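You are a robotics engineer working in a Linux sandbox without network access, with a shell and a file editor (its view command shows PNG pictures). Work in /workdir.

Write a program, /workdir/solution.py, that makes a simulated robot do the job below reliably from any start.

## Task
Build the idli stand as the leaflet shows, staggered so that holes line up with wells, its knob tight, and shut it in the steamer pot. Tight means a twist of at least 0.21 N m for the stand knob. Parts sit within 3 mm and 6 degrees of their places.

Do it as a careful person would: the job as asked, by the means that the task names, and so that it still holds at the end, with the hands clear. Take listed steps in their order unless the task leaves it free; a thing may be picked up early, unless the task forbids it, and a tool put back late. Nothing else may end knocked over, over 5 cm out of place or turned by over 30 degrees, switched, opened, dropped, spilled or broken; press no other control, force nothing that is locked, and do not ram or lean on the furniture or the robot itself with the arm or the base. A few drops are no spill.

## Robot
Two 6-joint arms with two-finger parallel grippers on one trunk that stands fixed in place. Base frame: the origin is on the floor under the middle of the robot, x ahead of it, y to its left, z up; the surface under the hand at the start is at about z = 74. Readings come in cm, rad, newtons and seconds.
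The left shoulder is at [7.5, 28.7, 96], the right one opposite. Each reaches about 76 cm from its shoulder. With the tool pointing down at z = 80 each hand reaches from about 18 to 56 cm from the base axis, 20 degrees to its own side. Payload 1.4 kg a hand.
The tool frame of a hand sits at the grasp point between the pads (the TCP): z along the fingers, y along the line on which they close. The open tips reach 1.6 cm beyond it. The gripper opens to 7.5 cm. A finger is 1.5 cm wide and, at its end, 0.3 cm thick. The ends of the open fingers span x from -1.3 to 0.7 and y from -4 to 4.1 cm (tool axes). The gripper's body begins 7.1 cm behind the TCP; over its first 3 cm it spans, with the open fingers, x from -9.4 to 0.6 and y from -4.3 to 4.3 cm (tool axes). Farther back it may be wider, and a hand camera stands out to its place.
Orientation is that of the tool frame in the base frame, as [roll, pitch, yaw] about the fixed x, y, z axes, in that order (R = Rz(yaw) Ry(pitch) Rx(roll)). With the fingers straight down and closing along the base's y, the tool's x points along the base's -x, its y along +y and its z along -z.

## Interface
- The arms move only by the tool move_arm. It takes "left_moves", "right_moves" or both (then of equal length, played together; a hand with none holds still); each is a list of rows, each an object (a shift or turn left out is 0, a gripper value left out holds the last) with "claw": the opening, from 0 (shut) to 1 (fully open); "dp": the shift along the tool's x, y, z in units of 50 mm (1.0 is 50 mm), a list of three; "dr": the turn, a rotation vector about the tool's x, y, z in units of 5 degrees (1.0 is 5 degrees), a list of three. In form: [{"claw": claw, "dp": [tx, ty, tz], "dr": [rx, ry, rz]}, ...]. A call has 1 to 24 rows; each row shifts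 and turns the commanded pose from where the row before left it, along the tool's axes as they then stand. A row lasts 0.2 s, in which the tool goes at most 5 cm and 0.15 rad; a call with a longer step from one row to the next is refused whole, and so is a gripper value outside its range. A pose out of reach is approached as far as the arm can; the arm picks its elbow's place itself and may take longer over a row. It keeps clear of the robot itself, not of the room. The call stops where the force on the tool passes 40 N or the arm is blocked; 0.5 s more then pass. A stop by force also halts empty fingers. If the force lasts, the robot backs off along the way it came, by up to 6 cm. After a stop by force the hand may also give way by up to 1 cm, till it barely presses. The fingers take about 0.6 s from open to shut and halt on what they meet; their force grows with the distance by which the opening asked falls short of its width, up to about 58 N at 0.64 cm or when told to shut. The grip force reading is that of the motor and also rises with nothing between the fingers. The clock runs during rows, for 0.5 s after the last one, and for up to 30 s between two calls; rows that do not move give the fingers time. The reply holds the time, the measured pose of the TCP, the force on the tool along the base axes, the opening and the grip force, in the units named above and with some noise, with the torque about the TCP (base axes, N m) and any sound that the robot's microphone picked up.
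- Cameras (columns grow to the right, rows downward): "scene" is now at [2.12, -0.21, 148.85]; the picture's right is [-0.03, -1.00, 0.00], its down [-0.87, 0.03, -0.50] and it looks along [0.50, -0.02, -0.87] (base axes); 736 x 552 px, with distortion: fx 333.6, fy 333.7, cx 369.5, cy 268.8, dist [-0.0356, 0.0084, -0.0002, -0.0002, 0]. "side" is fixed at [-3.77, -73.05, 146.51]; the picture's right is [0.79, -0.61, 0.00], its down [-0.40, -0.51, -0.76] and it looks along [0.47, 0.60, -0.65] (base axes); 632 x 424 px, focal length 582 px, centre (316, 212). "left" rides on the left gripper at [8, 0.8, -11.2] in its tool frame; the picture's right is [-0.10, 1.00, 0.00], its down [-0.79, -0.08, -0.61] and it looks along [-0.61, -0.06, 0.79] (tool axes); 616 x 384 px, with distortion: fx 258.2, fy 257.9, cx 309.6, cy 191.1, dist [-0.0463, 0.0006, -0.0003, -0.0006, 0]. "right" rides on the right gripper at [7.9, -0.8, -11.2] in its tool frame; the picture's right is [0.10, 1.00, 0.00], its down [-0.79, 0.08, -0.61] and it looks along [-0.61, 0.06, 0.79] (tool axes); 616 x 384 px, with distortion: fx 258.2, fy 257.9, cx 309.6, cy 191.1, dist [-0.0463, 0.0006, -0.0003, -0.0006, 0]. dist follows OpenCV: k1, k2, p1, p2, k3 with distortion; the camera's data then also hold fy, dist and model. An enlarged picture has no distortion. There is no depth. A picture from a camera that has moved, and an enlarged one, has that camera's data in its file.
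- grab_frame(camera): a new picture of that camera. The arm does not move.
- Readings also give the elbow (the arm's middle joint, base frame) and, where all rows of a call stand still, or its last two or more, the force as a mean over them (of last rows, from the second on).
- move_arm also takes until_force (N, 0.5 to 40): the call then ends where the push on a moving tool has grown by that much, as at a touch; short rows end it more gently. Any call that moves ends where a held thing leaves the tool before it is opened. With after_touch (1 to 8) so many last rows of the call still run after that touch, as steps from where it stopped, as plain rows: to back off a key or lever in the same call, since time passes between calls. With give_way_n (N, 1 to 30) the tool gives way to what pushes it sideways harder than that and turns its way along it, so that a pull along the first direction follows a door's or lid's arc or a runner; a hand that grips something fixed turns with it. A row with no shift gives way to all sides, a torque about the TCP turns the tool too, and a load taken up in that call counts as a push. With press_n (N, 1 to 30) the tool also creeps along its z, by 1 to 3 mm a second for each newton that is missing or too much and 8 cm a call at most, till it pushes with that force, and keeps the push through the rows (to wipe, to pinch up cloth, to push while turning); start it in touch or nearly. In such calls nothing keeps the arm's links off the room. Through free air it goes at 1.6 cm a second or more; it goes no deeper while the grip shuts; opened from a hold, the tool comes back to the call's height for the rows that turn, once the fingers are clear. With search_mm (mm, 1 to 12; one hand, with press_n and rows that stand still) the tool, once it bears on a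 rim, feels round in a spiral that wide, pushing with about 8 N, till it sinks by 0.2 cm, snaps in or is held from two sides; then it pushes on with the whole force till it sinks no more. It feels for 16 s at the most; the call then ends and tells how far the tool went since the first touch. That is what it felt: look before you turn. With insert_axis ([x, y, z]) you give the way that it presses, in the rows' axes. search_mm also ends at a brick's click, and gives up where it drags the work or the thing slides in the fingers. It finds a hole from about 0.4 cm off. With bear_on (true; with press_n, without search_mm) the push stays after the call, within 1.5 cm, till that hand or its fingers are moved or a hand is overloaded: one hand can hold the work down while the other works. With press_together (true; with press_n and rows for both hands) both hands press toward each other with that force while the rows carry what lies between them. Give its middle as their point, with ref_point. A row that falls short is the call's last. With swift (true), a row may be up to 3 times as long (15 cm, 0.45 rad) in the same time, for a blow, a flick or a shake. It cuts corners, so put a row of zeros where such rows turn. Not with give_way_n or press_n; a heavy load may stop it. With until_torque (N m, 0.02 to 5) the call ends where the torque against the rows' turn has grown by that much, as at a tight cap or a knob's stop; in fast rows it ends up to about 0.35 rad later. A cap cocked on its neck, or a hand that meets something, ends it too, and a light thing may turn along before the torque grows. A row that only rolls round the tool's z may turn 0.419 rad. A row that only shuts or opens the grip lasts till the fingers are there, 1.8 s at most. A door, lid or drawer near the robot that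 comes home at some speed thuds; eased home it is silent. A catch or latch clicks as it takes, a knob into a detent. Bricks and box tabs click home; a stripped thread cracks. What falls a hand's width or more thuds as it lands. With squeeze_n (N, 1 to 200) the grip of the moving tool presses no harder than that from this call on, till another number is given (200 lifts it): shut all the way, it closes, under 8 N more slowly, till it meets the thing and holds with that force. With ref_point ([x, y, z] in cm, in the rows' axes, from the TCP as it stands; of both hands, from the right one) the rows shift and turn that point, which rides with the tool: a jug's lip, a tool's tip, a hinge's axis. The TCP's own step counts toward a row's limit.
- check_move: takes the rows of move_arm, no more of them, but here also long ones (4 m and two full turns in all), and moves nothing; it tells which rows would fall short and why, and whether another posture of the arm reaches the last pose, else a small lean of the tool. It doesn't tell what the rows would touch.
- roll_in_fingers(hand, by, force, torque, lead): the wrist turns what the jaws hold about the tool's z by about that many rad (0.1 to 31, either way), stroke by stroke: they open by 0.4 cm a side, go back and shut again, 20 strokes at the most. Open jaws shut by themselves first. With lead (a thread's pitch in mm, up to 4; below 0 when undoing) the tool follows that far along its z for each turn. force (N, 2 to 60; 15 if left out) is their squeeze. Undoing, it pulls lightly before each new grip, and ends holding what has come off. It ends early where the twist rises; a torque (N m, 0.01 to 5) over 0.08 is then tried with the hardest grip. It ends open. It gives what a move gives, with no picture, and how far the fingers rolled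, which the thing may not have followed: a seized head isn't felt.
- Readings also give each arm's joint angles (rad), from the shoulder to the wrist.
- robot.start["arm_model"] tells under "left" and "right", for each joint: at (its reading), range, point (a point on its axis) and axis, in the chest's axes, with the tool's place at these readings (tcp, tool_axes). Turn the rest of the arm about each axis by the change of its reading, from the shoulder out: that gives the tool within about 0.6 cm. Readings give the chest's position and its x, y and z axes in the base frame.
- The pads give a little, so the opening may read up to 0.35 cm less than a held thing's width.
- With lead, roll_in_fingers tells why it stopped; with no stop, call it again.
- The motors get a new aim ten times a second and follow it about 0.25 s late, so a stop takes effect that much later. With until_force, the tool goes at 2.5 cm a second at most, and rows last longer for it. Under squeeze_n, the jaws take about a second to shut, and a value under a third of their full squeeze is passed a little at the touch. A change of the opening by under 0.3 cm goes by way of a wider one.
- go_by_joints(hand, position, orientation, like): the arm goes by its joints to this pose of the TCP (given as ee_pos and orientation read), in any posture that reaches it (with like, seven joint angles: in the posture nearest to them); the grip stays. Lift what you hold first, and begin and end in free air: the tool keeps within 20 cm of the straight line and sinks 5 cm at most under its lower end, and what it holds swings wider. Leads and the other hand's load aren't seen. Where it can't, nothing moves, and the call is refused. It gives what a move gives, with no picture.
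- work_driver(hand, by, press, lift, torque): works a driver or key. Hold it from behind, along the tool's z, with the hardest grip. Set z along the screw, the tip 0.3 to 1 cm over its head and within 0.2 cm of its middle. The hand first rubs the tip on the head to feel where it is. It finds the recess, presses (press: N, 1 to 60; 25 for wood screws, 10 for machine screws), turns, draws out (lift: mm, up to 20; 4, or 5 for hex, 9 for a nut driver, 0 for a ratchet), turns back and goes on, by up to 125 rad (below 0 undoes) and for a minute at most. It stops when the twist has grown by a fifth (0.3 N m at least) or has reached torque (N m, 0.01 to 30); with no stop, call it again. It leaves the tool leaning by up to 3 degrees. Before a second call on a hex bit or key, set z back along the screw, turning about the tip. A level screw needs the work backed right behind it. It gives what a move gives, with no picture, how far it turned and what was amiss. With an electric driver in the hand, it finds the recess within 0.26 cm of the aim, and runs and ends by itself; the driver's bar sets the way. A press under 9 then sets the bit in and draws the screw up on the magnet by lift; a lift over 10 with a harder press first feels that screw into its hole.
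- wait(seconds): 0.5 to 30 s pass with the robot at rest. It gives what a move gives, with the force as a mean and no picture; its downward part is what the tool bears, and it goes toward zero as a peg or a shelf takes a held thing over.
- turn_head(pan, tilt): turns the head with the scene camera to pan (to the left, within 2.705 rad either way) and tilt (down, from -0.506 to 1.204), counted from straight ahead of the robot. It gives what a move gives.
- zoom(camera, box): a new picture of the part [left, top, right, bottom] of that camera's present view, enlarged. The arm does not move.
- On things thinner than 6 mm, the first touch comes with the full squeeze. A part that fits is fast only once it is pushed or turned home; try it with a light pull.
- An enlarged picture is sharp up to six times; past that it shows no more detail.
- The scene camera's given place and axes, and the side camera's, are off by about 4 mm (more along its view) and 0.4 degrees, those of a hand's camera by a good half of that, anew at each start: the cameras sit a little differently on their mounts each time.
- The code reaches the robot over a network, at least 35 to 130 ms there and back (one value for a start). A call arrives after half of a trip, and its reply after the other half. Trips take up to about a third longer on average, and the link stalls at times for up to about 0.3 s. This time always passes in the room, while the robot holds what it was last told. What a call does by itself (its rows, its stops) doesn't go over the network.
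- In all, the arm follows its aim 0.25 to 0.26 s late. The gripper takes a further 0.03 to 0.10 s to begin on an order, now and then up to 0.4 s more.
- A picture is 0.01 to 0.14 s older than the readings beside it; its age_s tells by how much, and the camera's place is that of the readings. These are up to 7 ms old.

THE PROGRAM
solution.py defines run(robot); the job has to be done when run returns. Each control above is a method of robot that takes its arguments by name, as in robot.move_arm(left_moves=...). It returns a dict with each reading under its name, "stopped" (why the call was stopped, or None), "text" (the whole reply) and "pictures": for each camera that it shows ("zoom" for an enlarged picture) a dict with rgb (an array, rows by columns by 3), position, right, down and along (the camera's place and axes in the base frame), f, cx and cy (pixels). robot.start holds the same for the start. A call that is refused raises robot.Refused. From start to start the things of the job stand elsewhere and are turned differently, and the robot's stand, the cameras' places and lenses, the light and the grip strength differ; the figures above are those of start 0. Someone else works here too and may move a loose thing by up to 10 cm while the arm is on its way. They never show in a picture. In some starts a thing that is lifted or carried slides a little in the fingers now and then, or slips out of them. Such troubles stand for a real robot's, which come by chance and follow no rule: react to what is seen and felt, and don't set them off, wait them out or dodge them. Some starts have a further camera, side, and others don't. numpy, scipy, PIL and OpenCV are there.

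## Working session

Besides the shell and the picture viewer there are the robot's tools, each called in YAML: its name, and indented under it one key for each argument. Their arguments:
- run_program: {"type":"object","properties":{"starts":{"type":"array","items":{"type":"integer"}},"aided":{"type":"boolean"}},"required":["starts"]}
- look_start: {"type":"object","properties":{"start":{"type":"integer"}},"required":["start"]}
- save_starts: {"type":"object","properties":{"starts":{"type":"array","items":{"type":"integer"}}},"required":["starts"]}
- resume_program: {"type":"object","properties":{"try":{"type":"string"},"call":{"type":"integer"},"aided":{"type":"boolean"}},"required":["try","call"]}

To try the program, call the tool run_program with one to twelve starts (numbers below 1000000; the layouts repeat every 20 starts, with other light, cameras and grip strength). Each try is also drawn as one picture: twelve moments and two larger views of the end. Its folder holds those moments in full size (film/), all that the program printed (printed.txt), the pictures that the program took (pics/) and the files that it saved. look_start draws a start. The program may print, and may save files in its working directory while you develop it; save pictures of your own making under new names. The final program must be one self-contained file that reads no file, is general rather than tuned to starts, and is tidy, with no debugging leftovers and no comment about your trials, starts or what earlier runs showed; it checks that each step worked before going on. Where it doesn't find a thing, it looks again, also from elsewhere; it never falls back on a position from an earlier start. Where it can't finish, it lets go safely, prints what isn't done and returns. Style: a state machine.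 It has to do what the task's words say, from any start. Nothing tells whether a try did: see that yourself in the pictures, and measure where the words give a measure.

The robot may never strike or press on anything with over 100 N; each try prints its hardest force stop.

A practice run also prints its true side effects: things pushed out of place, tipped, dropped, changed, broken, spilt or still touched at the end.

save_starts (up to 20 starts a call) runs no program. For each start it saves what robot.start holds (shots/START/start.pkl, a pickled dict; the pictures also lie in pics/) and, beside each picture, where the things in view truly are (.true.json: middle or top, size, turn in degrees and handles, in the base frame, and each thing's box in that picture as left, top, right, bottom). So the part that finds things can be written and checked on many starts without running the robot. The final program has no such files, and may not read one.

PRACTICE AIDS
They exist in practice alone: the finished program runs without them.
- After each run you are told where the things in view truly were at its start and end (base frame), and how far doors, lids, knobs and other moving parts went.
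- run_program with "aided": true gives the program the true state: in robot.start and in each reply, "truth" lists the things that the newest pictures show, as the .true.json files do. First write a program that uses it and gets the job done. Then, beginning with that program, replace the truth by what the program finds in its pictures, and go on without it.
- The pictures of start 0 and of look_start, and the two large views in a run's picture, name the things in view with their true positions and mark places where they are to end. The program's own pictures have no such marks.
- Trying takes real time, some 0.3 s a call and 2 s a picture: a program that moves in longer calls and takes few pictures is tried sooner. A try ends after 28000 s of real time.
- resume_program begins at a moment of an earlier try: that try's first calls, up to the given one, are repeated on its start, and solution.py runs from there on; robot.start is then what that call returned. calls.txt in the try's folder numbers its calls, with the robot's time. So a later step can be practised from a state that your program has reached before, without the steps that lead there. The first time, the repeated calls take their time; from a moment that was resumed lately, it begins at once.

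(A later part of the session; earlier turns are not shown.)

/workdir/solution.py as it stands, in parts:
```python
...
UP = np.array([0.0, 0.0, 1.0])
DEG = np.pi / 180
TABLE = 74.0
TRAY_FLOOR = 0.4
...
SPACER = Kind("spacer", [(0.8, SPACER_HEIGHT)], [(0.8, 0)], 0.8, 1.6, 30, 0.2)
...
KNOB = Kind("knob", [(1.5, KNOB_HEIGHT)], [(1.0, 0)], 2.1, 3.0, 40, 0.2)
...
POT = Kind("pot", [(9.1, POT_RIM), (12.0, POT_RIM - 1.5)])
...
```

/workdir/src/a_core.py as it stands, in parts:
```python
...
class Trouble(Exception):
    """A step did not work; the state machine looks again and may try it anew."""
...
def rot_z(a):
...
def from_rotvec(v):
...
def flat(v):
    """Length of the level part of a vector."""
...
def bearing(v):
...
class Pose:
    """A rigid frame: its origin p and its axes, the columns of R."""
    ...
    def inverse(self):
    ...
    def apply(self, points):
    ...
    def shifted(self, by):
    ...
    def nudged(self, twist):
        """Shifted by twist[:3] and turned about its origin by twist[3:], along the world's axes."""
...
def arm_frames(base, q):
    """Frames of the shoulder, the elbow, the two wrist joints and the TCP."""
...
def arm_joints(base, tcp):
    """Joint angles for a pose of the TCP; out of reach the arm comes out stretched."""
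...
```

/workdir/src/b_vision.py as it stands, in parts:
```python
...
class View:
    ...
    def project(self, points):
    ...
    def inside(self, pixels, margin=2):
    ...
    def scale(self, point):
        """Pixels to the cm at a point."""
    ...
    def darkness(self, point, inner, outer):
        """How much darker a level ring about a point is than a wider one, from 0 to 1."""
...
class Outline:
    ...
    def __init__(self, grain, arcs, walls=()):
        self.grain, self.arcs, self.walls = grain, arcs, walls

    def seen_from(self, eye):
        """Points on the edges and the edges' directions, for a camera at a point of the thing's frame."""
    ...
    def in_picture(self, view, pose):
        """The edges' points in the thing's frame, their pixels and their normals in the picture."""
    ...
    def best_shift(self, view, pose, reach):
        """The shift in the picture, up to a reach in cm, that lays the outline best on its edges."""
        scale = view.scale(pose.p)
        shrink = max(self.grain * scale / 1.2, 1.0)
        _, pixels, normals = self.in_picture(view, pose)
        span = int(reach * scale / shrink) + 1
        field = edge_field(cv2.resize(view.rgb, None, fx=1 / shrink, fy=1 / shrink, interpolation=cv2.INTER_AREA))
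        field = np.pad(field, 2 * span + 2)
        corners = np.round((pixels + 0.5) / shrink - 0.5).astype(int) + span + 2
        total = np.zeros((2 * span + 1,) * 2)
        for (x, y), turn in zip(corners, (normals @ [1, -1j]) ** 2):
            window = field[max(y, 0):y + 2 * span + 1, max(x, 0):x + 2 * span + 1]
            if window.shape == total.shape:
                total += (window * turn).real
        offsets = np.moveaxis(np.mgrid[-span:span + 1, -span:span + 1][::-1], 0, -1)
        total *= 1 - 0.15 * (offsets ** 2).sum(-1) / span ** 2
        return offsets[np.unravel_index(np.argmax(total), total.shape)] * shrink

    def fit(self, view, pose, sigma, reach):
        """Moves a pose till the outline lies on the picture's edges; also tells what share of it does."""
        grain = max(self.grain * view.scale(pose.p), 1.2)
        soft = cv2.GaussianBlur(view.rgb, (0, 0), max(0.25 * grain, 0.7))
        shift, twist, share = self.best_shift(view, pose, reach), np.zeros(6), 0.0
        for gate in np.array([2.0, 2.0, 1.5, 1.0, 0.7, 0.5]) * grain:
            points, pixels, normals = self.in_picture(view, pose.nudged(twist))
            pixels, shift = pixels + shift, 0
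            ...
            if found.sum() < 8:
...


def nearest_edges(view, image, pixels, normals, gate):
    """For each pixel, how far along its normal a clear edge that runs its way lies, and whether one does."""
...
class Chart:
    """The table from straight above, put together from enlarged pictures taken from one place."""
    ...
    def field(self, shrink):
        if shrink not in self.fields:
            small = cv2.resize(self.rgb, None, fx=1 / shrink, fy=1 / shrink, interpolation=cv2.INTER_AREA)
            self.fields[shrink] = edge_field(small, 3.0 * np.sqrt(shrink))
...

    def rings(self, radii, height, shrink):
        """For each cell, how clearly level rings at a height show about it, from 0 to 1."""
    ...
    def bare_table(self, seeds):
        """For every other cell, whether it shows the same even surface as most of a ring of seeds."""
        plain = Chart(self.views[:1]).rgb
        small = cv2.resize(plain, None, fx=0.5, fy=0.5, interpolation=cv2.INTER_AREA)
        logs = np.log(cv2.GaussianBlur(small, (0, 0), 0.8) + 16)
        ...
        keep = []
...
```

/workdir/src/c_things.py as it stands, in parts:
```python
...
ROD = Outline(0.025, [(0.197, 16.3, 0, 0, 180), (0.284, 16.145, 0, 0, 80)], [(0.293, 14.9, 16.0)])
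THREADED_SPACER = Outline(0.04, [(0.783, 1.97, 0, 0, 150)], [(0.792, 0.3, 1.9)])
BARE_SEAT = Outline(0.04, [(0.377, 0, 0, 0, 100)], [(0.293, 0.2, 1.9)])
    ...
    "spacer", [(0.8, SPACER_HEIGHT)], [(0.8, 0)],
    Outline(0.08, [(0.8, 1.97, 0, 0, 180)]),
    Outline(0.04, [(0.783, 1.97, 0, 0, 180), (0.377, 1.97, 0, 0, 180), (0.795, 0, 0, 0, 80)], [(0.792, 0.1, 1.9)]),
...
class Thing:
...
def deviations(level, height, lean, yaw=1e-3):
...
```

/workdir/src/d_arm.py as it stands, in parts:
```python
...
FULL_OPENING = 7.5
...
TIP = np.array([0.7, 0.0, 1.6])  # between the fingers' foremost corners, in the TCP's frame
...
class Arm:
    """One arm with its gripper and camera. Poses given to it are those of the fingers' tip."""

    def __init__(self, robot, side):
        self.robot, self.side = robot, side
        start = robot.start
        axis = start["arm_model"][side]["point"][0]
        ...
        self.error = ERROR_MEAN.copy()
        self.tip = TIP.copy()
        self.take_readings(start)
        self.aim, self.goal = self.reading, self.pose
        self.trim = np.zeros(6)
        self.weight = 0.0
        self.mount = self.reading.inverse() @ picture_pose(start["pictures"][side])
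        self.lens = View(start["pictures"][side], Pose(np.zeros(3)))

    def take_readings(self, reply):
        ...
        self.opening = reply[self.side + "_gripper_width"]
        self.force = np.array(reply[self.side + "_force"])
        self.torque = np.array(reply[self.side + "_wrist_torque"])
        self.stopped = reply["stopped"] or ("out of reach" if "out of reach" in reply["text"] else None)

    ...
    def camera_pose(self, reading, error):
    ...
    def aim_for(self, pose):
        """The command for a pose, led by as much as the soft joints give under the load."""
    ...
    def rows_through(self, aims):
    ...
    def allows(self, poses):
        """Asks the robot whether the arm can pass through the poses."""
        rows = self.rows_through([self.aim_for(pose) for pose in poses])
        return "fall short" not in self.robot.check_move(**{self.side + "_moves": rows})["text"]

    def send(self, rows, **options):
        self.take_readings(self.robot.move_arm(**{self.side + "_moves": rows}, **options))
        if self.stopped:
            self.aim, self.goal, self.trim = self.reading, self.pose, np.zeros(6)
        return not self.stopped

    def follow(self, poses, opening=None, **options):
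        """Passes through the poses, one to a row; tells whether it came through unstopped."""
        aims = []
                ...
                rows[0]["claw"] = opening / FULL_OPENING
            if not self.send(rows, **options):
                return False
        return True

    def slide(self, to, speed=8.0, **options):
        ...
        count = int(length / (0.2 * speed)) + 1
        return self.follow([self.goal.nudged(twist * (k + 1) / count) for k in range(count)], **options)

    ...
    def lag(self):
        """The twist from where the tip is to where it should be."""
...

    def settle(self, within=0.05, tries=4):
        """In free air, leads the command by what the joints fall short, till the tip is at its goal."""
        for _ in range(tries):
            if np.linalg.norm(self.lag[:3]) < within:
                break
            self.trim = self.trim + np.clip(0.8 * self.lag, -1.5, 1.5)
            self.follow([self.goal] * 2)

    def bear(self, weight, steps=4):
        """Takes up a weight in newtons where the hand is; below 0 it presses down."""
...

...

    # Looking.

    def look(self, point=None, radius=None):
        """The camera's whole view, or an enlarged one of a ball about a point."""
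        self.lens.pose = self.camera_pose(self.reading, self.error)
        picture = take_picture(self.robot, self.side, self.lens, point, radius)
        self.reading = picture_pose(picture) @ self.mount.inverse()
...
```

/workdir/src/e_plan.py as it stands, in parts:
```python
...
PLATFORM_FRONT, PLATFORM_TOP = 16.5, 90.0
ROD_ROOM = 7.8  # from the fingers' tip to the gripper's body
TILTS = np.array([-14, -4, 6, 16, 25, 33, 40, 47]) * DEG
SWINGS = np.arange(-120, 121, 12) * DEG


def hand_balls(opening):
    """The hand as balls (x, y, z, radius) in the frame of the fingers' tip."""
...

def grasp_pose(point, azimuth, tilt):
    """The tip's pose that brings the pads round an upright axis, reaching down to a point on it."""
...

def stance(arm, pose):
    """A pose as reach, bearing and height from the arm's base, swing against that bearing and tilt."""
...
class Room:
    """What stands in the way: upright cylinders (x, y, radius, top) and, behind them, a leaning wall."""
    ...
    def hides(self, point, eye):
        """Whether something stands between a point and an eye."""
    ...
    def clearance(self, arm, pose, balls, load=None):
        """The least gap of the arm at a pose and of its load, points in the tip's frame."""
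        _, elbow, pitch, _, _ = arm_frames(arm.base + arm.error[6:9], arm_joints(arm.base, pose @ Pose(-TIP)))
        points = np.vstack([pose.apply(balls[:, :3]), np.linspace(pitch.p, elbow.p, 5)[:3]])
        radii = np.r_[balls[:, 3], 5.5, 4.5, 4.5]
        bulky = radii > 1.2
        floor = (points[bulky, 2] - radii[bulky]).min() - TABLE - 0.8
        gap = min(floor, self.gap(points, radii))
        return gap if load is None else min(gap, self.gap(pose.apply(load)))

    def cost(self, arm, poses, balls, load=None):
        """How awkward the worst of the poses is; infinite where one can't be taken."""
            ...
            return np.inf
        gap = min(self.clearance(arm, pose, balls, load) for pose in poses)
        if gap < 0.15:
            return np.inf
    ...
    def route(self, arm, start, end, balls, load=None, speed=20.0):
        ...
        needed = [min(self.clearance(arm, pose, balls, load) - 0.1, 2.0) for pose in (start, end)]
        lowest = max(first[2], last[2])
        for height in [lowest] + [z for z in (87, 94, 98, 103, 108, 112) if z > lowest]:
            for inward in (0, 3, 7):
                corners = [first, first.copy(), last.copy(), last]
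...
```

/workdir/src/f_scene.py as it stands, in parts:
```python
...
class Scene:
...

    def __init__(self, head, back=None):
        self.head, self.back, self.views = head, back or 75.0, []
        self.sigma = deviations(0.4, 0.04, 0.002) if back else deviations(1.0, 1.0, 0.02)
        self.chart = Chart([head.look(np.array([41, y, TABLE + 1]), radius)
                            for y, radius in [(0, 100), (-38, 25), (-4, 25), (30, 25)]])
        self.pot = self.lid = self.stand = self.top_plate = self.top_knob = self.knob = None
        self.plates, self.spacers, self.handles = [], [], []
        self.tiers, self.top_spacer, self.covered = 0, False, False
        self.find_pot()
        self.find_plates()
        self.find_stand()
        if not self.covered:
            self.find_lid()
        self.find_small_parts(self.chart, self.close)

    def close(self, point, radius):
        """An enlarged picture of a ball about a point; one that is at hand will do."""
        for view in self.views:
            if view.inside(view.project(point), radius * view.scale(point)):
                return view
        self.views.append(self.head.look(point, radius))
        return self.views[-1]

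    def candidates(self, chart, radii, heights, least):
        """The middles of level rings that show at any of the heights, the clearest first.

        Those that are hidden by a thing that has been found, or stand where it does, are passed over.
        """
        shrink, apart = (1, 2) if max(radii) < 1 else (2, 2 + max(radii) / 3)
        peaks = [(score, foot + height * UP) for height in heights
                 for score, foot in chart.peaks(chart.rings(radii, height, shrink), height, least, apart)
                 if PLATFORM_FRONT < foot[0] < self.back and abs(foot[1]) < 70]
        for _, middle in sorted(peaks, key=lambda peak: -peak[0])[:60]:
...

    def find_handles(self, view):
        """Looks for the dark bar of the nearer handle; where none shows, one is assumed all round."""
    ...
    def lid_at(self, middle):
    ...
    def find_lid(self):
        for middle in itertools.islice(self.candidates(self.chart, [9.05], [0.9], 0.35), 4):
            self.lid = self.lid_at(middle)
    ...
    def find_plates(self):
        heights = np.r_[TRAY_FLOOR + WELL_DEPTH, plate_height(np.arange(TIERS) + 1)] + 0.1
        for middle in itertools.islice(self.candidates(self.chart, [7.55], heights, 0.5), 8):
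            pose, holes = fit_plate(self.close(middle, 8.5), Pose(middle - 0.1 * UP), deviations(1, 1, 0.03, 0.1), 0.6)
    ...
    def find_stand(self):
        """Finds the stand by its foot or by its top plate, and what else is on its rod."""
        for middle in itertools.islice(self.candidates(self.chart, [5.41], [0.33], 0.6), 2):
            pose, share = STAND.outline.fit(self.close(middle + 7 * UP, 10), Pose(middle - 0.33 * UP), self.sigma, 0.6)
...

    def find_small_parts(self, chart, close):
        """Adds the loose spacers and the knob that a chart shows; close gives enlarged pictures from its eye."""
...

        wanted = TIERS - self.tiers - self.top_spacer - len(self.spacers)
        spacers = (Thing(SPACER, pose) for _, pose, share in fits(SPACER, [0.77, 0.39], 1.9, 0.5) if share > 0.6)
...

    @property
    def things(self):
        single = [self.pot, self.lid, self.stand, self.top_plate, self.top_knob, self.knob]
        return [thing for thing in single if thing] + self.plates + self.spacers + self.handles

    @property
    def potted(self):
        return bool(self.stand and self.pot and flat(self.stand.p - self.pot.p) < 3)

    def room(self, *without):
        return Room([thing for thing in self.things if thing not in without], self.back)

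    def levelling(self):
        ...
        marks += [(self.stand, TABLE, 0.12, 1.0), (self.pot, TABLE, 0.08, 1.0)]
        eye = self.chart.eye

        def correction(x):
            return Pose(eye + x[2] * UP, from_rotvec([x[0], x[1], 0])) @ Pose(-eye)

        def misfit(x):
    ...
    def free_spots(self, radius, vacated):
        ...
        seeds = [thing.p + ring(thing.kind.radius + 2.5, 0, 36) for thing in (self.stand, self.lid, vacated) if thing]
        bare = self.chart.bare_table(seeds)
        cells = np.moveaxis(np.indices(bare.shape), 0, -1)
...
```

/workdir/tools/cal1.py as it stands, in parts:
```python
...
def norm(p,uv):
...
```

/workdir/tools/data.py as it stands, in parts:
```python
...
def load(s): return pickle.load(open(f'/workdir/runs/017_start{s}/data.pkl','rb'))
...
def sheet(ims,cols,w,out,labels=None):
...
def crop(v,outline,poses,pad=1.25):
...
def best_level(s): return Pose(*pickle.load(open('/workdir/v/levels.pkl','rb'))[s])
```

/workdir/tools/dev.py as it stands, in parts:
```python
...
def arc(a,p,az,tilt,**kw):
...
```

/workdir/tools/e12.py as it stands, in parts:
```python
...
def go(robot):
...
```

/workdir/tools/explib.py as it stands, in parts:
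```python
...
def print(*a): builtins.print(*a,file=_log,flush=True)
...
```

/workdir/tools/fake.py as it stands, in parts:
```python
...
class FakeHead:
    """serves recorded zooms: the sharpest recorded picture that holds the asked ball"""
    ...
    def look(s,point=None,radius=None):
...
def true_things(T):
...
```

```bash
cd /workdir; cat > v/q8.py <<'E'
exec(open('/workdir/tools/fake.py').read())
ims=[];lab=[]
for s in (25,32,35,20):
    D=load(s); TT=true_things(D[0]['truth']); H=FakeHead(D,best_level(s))
    for t in TT:
        if t.kind is not SPACER: continue
        v=H.look(t.p+2*UP,3.5)
        if v.scale(t.p)<18: continue
        o=SPACER.outline; g=Pose(t.p); p,sh=o.fit(v,g,deviations(.4,.02,.002),.5)
        pts,px,n=o.in_picture(v,p); off,f=nearest_edges(v,cv2.GaussianBlur(v.rgb,(0,0),.7),px,n,2.5)
        print(s,t.p,'shift',o.best_shift(v,g,.5),'share',sh,'off',np.round(np.where(f,off,9),1))
        ims.append(crop(v,o,[p],1.8)); lab.append('%d %.2f'%(s,sh))
sheet(ims,5,330,'v/t.png',lab)
E
python3 v/q8.py
```

```text
25 [45.8 -5.5 74. ] shift [0. 0.] share 0.65 off [0.6 0.6 0.6 0.6 0.6 0.4 0.4 0.3 0.5 0.5 0.8 0.9 1.6 1.6 1.6 1.5 1.5 1.  0.8 0.5]
32 [ 33.7 -20.6  74. ] shift [-8.07  8.07] share 0.0 off [-0.2 -0.4 -1.   0.1  9.   9.   9.   9.   9.   9.   0.3  0.9  1.8  2.3  9.   9.   9.   9.   9.   9. ]
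32 [26.2  5.7 74. ] shift [ 0.   -1.72] share 0.65 off [0.8 0.8 1.6 1.8 2.5 2.2 2.2 2.3 1.9 1.5 0.9 0.8 0.7 0.  0.3 0.1 0.4 0.5 0.9 1.2]
32 [26.4 -5.9 74. ] shift [-1.71  0.  ] share 0.55 off [1.7 0.9 0.7 0.9 0.6 0.3 0.1 0.  0.  0.  2.4 9.  2.4 2.1 1.9 1.6 1.2 0.8 0.5 0.1]
35 [19.7 -9.4 74. ] shift [ 0.   -2.05] share 0.65 off [ 1.5  1.6  9.   9.   9.   0.5  2.3  1.7  1.2  0.7  9.   1.9  0.6  0.7  0.4 -0.2 -0.3 -0.3  0.1  0.2]
35 [ 48.8 -19.2  74. ] shift [-1.6  1.6] share 0.65 off [ 0.4 -0.  -0.1 -0.3  0.   0.3  0.2  0.5  0.9  1.1  0.7  0.8  1.1  1.6  2.4  9.   2.2  2.3  1.7  1.5]
35 [ 53.1 -15.5  74. ] shift [0.   1.56] share 0.85 off [ 0.5  0.8  1.1  1.3  1.7  1.9  1.8  0.7  1.2  0.7  0.3  0.3  0.1 -0.   0.3  0.4  0.7  0.5  0.4  0.4]
35 [ 29.2 -16.3  74. ] shift [-1.92  0.  ] share 0.75 off [ 0.3  0.6  0.6  1.1  1.6 -0.2  0.1  0.4  2.3  2.3  0.   0.2  0.2  0.1  1.2  1.6  1.9  2.3  2.1  2.2]
20 [ 26.4 -21.1  74. ] shift [0. 0.] share 0.5 off [0.9 0.8 0.7 0.2 0.4 0.3 0.3 0.2 0.6 0.6 1.1 1.  1.3 1.7 1.6 1.8 1.5 1.6 1.2 1. ]
20 [61.2 -7.6 74. ] shift [0.   1.24] share 1.0 off [0.1 0.3 0.2 0.3 0.5 0.5 0.6 0.2 0.3 0.4 0.3 0.2 0.3 0.2 0.5 0.4 0.5 0.3 0.1 0.3]
```

View /workdir/v/t.png

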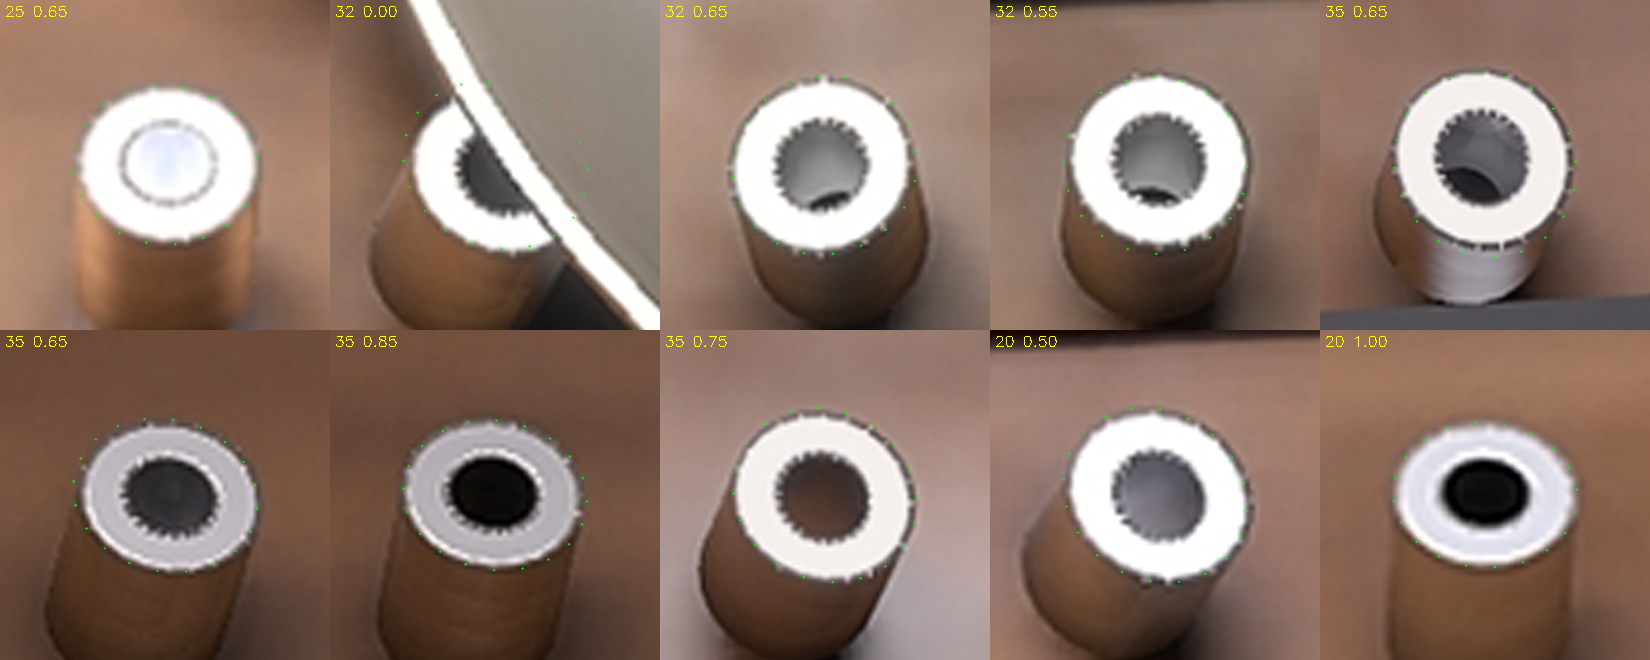

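```bash
cd /workdir; sed -i 's/Outline(0.08, \[(0.8, 1.97, 0, 0, 180)\]),/Outline(0.06, [(0.762, 1.97, 0, 0, 180), (0.395, 1.97, 0, 0, 180)]),/; s/THREADED_SPACER = Outline(0.04, \[(0.783,/THREADED_SPACER = Outline(0.04, [(0.765,/' src/c_things.py
sed -i 's/wanted = TIERS - self.tiers/wanted = 4+TIERS - self.tiers/' src/f_scene.py;  python3 v/q6.py | grep -v array | sed 's/\[.*\] share//; s/scale//; s/dark//' | sort | paste -sd'|' | sed 's/  */ /g; s/spacer//g' | fold -w 220; sed -i 's/wanted = 4+TIERS/wanted = TIERS/' src/f_scene.py
```

```text
 knob True 0.39 30 0.61| knob True 0.45 22 0.57| knob True 0.47 26 0.56| knob True 0.47 30 0.62| knob True 0.50 25 0.59| knob True 0.53 24 0.65| knob True 0.55 21 0.65| knob True 0.59 23 0.56|  False 0.34 11 -1.34|  Fals
e 0.34 25 0.31|  False 0.39 21 0.38|  False 0.39 24 -1.34|  False 0.39 30 0.14|  False 0.42 23 0.46|  False 0.45 11 -0.59|  False 0.50 10 -0.67|  False 0.61 30 -2.37|  False 0.74 23 -0.51|  True 0.79 19 0.53|  True 0.79 
20 0.49|  True 0.82 19 0.55|  True 0.82 24 0.55|  True 0.84 11 0.51|  True 0.84 11 0.66|  True 0.84 24 0.52|  True 0.87 11 0.34|  True 0.87 12 0.27|  True 0.92 10 0.54|  True 0.92 12 0.44|  True 0.92 23 0.46|  True 0.95 
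12 0.24|  True 0.95 12 0.57|  True 0.97 11 0.28|  True 0.97 11 0.41|  True 0.97 12 0.47|  True 0.97 12 0.50|  True 1.00 11 0.40|  True 1.00 11 0.56|  True 1.00 12 0.44|  True 1.00 23 0.42|  True 1.00 23 0.49|  True 1.00 
23 0.52|  True 1.00 24 0.48|  True 1.00 24 0.55|  True 1.00 26 0.44|  True 1.00 26 0.53|  True 1.00 29 0.43|  True 1.00 31 0.51
```

```bash
cd /workdir; python3 - <<'E'
p='/workdir/src/f_scene.py'; s=open(p).read()
i=s.index('    def __init__(self, head'); j=s.index('    def candidates(')
s=s[:i]+'''    def __init__(self, head, back=None):
        self.back, self.eye = back or 75.0, head.lens.pose.p
        self.sigma = deviations(0.4, 0.015, 0.002) if back else deviations(1.0, 1.0, 0.02)
        self.pot = self.lid = self.stand = self.top_plate = self.top_knob = self.knob = None
        self.plates, self.spacers, self.handles = [], [], []
        self.tiers, self.top_spacer, self.covered = 0, False, False
        self.gather(head, [(np.array([41, y, TABLE + 1]), radius)
                           for y, radius in [(0, 100), (-38, 25), (-4, 25), (30, 25)]])
        self.overview = self.chart.views[0]

    def gather(self, camera, balls):
        """Adds what is still missing from a camera's pictures of some balls, each a middle and a radius."""
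        self.camera, self.views = camera, []
        self.chart = Chart([camera.look(*ball) for ball in balls])
        if not self.pot:
            self.find_pot()
        self.find_plates()
        if not self.stand:
            self.find_stand()
        if not self.lid:
            self.find_lid()
        self.find_small_parts()

    def close(self, point, radius):
        """An enlarged picture of a ball about a point; one that is at hand will do."""
        for view in self.views:
            if view.inside(view.project(point), radius * view.scale(point)):
                return view
        self.views.append(self.camera.look(point, radius))
        return self.views[-1]

'''+s[j:]
i=s.index('    def candidates('); j=s.index('    def find_handles(')
s=s[:i]+'''    def candidates(self, radii, heights, least, most):
        """The middles of level rings that show at any of the heights, the clearest first.

        Those that are hidden by a thing that has been found, or stand where it does, are passed
        over; only a plate may be in the pot.
        """
        shrink, apart = (1, 2) if max(radii) < 1 else (2, 2 + max(radii) / 3)
        peaks = [(score, foot + height * UP) for height in heights
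                 for score, foot in self.chart.peaks(self.chart.rings(radii, height, shrink), height, least, apart)
                 if PLATFORM_FRONT < foot[0] < self.back and abs(foot[1]) < 70]

        def in_the_open(middle):
            others = [thing for thing in self.things if middle[2] < TABLE + 12 or thing.kind not in (POT, POT_HANDLE)]
            return not Room(others, self.back).hides(middle + 0.1 * UP, self.chart.eye) and all(
                flat(middle - thing.p) > max(thing.kind.radius - 2, 1.5) for thing in others)

        middles = [middle for _, middle in sorted(peaks, key=lambda peak: -peak[0])[:80]]
        return itertools.islice(filter(in_the_open, middles), most)

    def find_pot(self):
        for middle in self.candidates([8.72, 9.07], [15.44], 0.3, 3):
            view = self.close(middle, 12.5)
            pose, share = POT.outline.fit(view, Pose(middle - 15.44 * UP), self.sigma, 0.6)
            cover = self.lid_at(middle + (LID_SEAT + 0.9 - 15.44) * UP)
            if cover:
                self.lid, self.covered = cover, True
            if cover or share > 0.45:
                self.pot = Thing(POT, pose)
                self.find_handles(view)
                return

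'''+s[j:]
s=s.replace("itertools.islice(self.candidates(self.chart, [9.05], [0.9], 0.35), 4)","self.candidates([9.05], [0.9], 0.35, 4)")
s=s.replace("itertools.islice(self.candidates(self.chart, [7.55], heights, 0.5), 8)","self.candidates([7.55], heights, 0.5, 8)")
s=s.replace("itertools.islice(self.candidates(self.chart, [5.41], [0.33], 0.6), 2)","self.candidates([5.41], [0.33], 0.6, 2)")
i=s.index('    def find_small_parts('); j=s.index('    @property\n    def things')
s=s[:i]+'''    def find_small_parts(self):
        def fits(kind, radii, height, least):
            for middle in self.candidates(radii, [height], least, 8):
                view, guess = self.close(middle, 3.5), Pose(middle + (TRAY_FLOOR / 2 - height) * UP)
                yield view, *kind.outline.fit(view, guess, deviations(0.4, 0.02, 0.002), 0.5)

        wanted = TIERS - self.tiers - self.top_spacer - len(self.spacers)
        spacers = (Thing(SPACER, pose) for view, pose, share in fits(SPACER, [0.77, 0.39], 1.9, 0.5)
                   if share > 0.65 and view.darkness(pose.p + 1.97 * UP, 1.1, 0.58) > 0.05)
        for spacer in itertools.islice(spacers, max(wanted, 0)):
            self.spacers.append(spacer)
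        if not (self.knob or self.top_knob):
            self.knob = next((Thing(KNOB, pose) for view, pose, share in fits(KNOB, [1.45], 2.9, 0.4)
                              if share > 0.3 and view.darkness(pose.p + 2.9 * UP, 1.15, 2.8) > 0.35), None)

'''+s[j:]
s=s.replace("        eye = self.chart.eye\n\n        def correction(x):\n            return Pose(eye + x[2] * UP, from_rotvec([x[0], x[1], 0])) @ Pose(-eye)","\n        def correction(x):\n            return Pose(self.eye + x[2] * UP, from_rotvec([x[0], x[1], 0])) @ Pose(-self.eye)")
s=s.replace("bare = self.chart.bare_table(seeds)","bare = Chart([self.overview]).bare_table(seeds)")
s=s.replace('''    def room(self, *without):
        return Room([thing for thing in self.things if thing not in without], self.back)
''','''    @property
    def small_parts(self):
        return self.spacers + ([self.knob] if self.knob else [])

    @property
    def stack(self):
        """The stand and what is on it."""
        return [thing for thing in (self.stand, self.top_plate, self.top_knob) if thing]

    def room(self, without=(), added=()):
        return Room([thing for thing in self.things if thing not in without] + list(added), self.back)
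''')
open(p,'w').write(s)

p='/workdir/src/b_vision.py'; s=open(p).read()
s=s.replace('''        plain = Chart(self.views[:1]).rgb
        small = cv2.resize(plain,''','''        small = cv2.resize(self.rgb,''')
s=s.replace("self.grain, self.arcs, self.walls = grain, arcs, walls\n","self.grain, self.arcs, self.walls = grain, arcs, walls\n        self.middle = np.mean([arc[1] for arc in arcs]) * UP\n")
s=s.replace("        scale = view.scale(pose.p)\n        shrink = max(","        scale = view.scale(pose.apply(self.middle))\n        shrink = max(")
s=s.replace("grain = max(self.grain * view.scale(pose.p), 1.2)","grain = max(self.grain * view.scale(pose.apply(self.middle)), 1.2)")
open(p,'w').write(s)

p='/workdir/src/d_arm.py'; s=open(p).read()
s=s.replace('''    """One arm with its gripper and camera. Poses given to it are those of the fingers' tip."""''','''    """One arm with its gripper and camera. Poses given to it are those of the fingers' tip.

    load is the thing that it holds, with its pose in the tip's frame; way_out is the pose to which
    it has to withdraw before it may go anywhere else.
    """''')
s=s.replace("        self.tip = TIP.copy()\n","")
s=s.replace("self.tip","TIP")
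s=s.replace("        self.weight = 0.0\n","        self.weight = 0.0\n        self.load = self.way_out = None\n        self.parked = self.adrift = self.shaking = False\n")
s=s.replace('''        if self.stopped:
            self.aim, self.goal, self.trim = self.reading, self.pose, np.zeros(6)
        return not self.stopped
''','''        self.parked, self.shaking = False, True
        if self.stopped:
            self.aim, self.goal, self.trim, self.adrift = self.reading, self.pose, np.zeros(6), True
        if self.load and self.opening < max(self.load.kind.width - 0.9, 0.15):
            name, self.load, self.weight = self.load.kind.name, None, 0.0
            raise Trouble(f"the {name} has slipped out of the fingers")
        if self.stopped and "until_torque" not in options:
            raise Trouble(f"the {self.side} arm was stopped: {self.stopped}")

    def realign(self):
        """After a stop the robot's own aim is not known; in free air this sets it anew."""
        angles = Rotation.from_matrix(self.aim.R).as_euler("xyz")
        self.take_readings(self.robot.go_by_joints(hand=self.side, position=self.aim.p.tolist(),
                                                   orientation=angles.tolist(), like=self.angles))
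        self.adrift = False
''')
s=s.replace('''        self.force = np.array(reply[self.side + "_force"])
''','''        self.force = np.array(reply[self.side + "_force"])
        self.angles = list(reply[self.side + "_joint angles"])
''')
s=s.replace('''"""Passes through the poses, one to a row; tells whether it came through unstopped."""''','''"""Passes through the poses, one to a row."""''')
s=s.replace('''            if not self.send(rows, **options):
                return False
        return True
''','''            self.send(rows, **options)
            if self.stopped:
                return
''')
s=s.replace("        return self.follow([self.goal.nudged(twist * (k","        self.follow([self.goal.nudged(twist * (k")
s=s.replace('''    def settle(self, within=0.05, tries=4):''','''    def turn_about(self, point, angle, step=8 * DEG, **options):
        """Swings the hand about the upright through a point."""
        angles = np.linspace(0, angle, int(abs(angle) / step) + 2)[1:]
        self.follow([Pose(point, rot_z(a)) @ self.goal.shifted(-point) for a in angles], **options)

    def settle(self, within=0.07, tries=4):''')
s=s.replace('''        for _ in range(tries):
            if np.linalg.norm(self.lag[:3]) < within:
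                break
''','''        for _ in range(tries):
            if np.linalg.norm(self.lag[:3]) < within:
                break
            if np.linalg.norm(self.lag[:3]) > 3.0:
                raise Trouble(f"something holds the {self.side} arm back")
''')
i=s.index('    def bear('); j=s.index('    # Looking.')
s=s[:i]+'''    def bear(self, weight):
        """Takes up a weight in newtons where the hand is; below 0 it presses down."""
        for self.weight in np.linspace(self.weight, weight, int(abs(weight - self.weight) / 7.5) + 2)[1:]:
            self.follow([self.goal] * 2)

    def grip(self, opening, **options):
        self.send([{"claw": opening / FULL_OPENING}, {}], **options)

    @property
    def load_pose(self):
        return self.pose @ self.load.pose

    def tip_for(self, pose):
        """The tip's pose that brings the load to a pose."""
        return pose @ self.load.pose.inverse()

'''+s[j:]
s=s.replace('''        self.lens.pose = self.camera_pose(self.reading, self.error)
        picture''','''        if self.shaking:
            time.sleep(0.3)
            self.shaking = False
        self.lens.pose = self.camera_pose(self.reading, self.error)
        picture''')
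s=s.replace('''        rows = self.rows_through([self.aim_for(pose) for pose in poses])
        return''','''        rows = self.rows_through([self.aim_for(pose) for pose in poses[::-len(poses) // 20][::-1]])
        return''')
open(p,'w').write(s)

p='/workdir/src/e_plan.py'; s=open(p).read()
s=s.replace('''TILTS = np.array([-14, -4, 6, 16, 25, 33, 40, 47]) * DEG
SWINGS = np.arange(-120, 121, 12) * DEG
''','''TILTS = np.array([-14, -4, 6, 16, 25, 33, 40, 47, 55, 63, 71]) * DEG
SWINGS = np.arange(-120, 121, 15) * DEG
HOVER = 3.0
''')
s=s.replace('''def grasp_pose(''','''def arm_balls(arm, pose, balls):
    """Middles and radii of the balls of a hand at a pose, with those of its wrist and forearm."""
    _, elbow, pitch, _, _ = arm_frames(arm.base + arm.error[6:9], arm_joints(arm.base, pose @ Pose(-TIP)))
    middles = np.vstack([pose.apply(balls[:, :3]), np.linspace(pitch.p, elbow.p, 5)[:3]])
    return middles, np.r_[balls[:, 3], 5.5, 4.5, 4.5]


def share_in_sight(arm, pose, balls, marks, eye):
    """What share of some points an eye sees past the arm at a pose."""
    middles, radii = arm_balls(arm, pose, balls)
    rays = (eye - marks) / np.linalg.norm(eye - marks, axis=1, keepdims=True)
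    misses = np.linalg.norm(np.cross(middles - marks[:, None], rays[:, None]), axis=2)
    return (misses > radii).all(1).mean()


def grasp_pose(''')
s=s.replace('''        _, elbow, pitch, _, _ = arm_frames(arm.base + arm.error[6:9], arm_joints(arm.base, pose @ Pose(-TIP)))
        points = np.vstack([pose.apply(balls[:, :3]), np.linspace(pitch.p, elbow.p, 5)[:3]])
        radii = np.r_[balls[:, 3], 5.5, 4.5, 4.5]
''','''        points, radii = arm_balls(arm, pose, balls)
''')
s=s.replace("TABLE - 0.8\n","TABLE - 1.0\n")
s=s.replace("def cost(self, arm, poses, balls, load=None):","def cost(self, arm, poses, balls):").replace("gap = min(self.clearance(arm, pose, balls, load) for pose in poses)\n        if gap < 0.15","gap = min(self.clearance(arm, pose, balls) for pose in poses)\n        if gap < 0.15")
s=s.replace('''        lowest = max(first[2], last[2])
        for height in [lowest] + [z for z in (87, 94, 98, 103, 108, 112) if z > lowest]:
''','''        usual = max(first[2], last[2], 93)
        for height in [usual] + sorted((94, 98, 103, 108, 112), key=lambda z: abs(z - usual - 2)):
''')
s+='''class Goal:
    """Where a carried thing may end: at the first of the points that the arm can serve.

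    It comes straight down by rise, turned to one of the yaws. On a rod it is let go where the rod
    nears the gripper's body; then it may have to be given a twist. The head should see the marks.
    """

    def __init__(self, room, points, rise, yaws=None, rod_top=0.0, twist=0.0, marks=None, eye=None):
        self.room, self.points, self.rise, self.rod_top, self.twist = room, points, rise, rod_top, twist
        self.yaws, self.marks, self.eye = yaws, marks, eye

    def best(self, arm, load):
        """How awkward the best way is, and the poses in which the thing comes over its place and is let go."""
        tip, balls = load.pose.inverse(), hand_balls(load.kind.opening)
        for point in self.points:
            drop = max(self.rod_top - rod_room(np.arccos(-tip.R[2, 2])) - point[2] - tip.p[2], 0)
            radial = bearing(point - arm.base) + np.pi / 2 - bearing(tip.R[:, 1])
            ways = []
            for yaw in radial + SWINGS if self.yaws is None else self.yaws:
                over, end = Pose(point + self.rise * UP, rot_z(yaw)), Pose(point + drop * UP, rot_z(yaw))
                poses = [end, over] + [Pose(point, rot_z(yaw + self.twist))] * bool(self.twist)
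                cost = self.room.cost(arm, [pose @ tip for pose in poses], balls)
                if cost < np.inf and self.marks is not None:
                    cost += 8 * (1 - share_in_sight(arm, over @ tip, balls, self.marks, self.eye)) ** 2
                ways.append((cost + 0.4 * drop + 2 * max(drop - 3, 0), over, end))
            way = min(ways, key=lambda way: way[0])
            if way[0] < np.inf:
                return way
        return np.inf, None, None


'''
s=s.replace('''def stance(arm''','''def rod_room(tilt):
    """How far an upright rod may stand up between the fingers before it meets the gripper's body."""
    return 7.8 / max(np.cos(tilt), 0.3) - 0.5


def stance(arm''').replace("ROD_ROOM = 7.8  # from the fingers' tip to the gripper's body\n","")
open(p,'w').write(s)
E
sed -n 1,200p src/d_arm.py | sed -n 75,175p
```

```text
    def pose(self):
        return self.true_tcp(self.reading, self.error) @ Pose(TIP)

    @property
    def eye(self):
        """The camera's pose in the tip's frame."""
        return Pose(-TIP) @ self.true_mount(self.error)

    # Moving.

    def aim_for(self, pose):
        """The command for a pose, led by as much as the soft joints give under the load."""
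        q = self.joints_for(pose.nudged(self.trim))
        shoulder, elbow, pitch, wrist, tcp = arm_frames(self.base, q)
        hinges = [(shoulder, 1), (elbow, 1), (pitch, 1), (pitch, 0), (wrist, 2)]
        lift = [np.cross(frame.R[:, axis], tcp.apply(TIP) - frame.p)[2] for frame, axis in hinges]
        return arm_frames(self.base, q + self.weight * np.r_[0, lift] / STIFFNESS)[-1]

    def rows_through(self, aims):
        steps = [last.inverse() @ aim for last, aim in zip([self.aim] + aims, aims)]
        return [{"dp": (step.p / 5).tolist(), "dr": (to_rotvec(step.R) / (5 * DEG)).tolist()} for step in steps]

    def allows(self, poses):
        """Asks the robot whether the arm can pass through the poses."""
        rows = self.rows_through([self.aim_for(pose) for pose in poses[::-len(poses) // 20][::-1]])
        return "fall short" not in self.robot.check_move(**{self.side + "_moves": rows})["text"]

    def send(self, rows, **options):
        self.take_readings(self.robot.move_arm(**{self.side + "_moves": rows}, **options))
        self.parked, self.shaking = False, True
        if self.stopped:
            self.aim, self.goal, self.trim, self.adrift = self.reading, self.pose, np.zeros(6), True
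        if self.load and self.opening < max(self.load.kind.width - 0.9, 0.15):
            name, self.load, self.weight = self.load.kind.name, None, 0.0
            raise Trouble(f"the {name} has slipped out of the fingers")
        if self.stopped and "until_torque" not in options:
            raise Trouble(f"the {self.side} arm was stopped: {self.stopped}")

    def realign(self):
        """After a stop the robot's own aim is not known; in free air this sets it anew."""
        angles = Rotation.from_matrix(self.aim.R).as_euler("xyz")
        self.take_readings(self.robot.go_by_joints(hand=self.side, position=self.aim.p.tolist(),
                                                   orientation=angles.tolist(), like=self.angles))
        self.adrift = False

    def follow(self, poses, opening=None, **options):
        """Passes through the poses, one to a row."""
        aims = []
        for pose in poses:
            last = aims[-1] if aims else self.aim
            twist = self.aim_for(pose).twist_from(last)
            count = int(max(np.linalg.norm(twist[:3]) / 4.8, np.linalg.norm(twist[3:]) / 0.145)) + 1
            aims += [last.nudged(twist * (k + 1) / count) for k in range(count)]
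        self.goal = poses[-1]
        for first in range(0, len(aims), 24):
            rows = self.rows_through(aims[first:first + 24])
            self.aim = aims[first:first + 24][-1]
            if opening is not None:
                rows[0]["claw"] = opening / FULL_OPENING
            self.send(rows, **options)
            if self.stopped:
                return

    def slide(self, to, speed=8.0, **options):
        """Goes straight to a pose, at a speed in cm a second."""
        twist = to.twist_from(self.goal)
        length = max(np.linalg.norm(twist[:3]), 25 * np.linalg.norm(twist[3:]))
        count = int(length / (0.2 * speed)) + 1
        self.follow([self.goal.nudged(twist * (k + 1) / count) for k in range(count)], **options)

    @property
    def lag(self):
        """The twist from where the tip is to where it should be."""
        return self.goal.twist_from(self.pose)

    def turn_about(self, point, angle, step=8 * DEG, **options):
        """Swings the hand about the upright through a point."""
        angles = np.linspace(0, angle, int(abs(angle) / step) + 2)[1:]
        self.follow([Pose(point, rot_z(a)) @ self.goal.shifted(-point) for a in angles], **options)

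    def settle(self, within=0.07, tries=4):
        """In free air, leads the command by what the joints fall short, till the tip is at its goal."""
        for _ in range(tries):
            if np.linalg.norm(self.lag[:3]) < within:
                break
            if np.linalg.norm(self.lag[:3]) > 3.0:
                raise Trouble(f"something holds the {self.side} arm back")
            self.trim = self.trim + np.clip(0.8 * self.lag, -1.5, 1.5)
            self.follow([self.goal] * 2)

    def bear(self, weight):
        """Takes up a weight in newtons where the hand is; below 0 it presses down."""
        for self.weight in np.linspace(self.weight, weight, int(abs(weight - self.weight) / 7.5) + 2)[1:]:
            self.follow([self.goal] * 2)

    def grip(self, opening, **options):
        self.send([{"claw": opening / FULL_OPENING}, {}], **options)

    @property
    def load_pose(self):
        return self.pose @ self.load.pose
```

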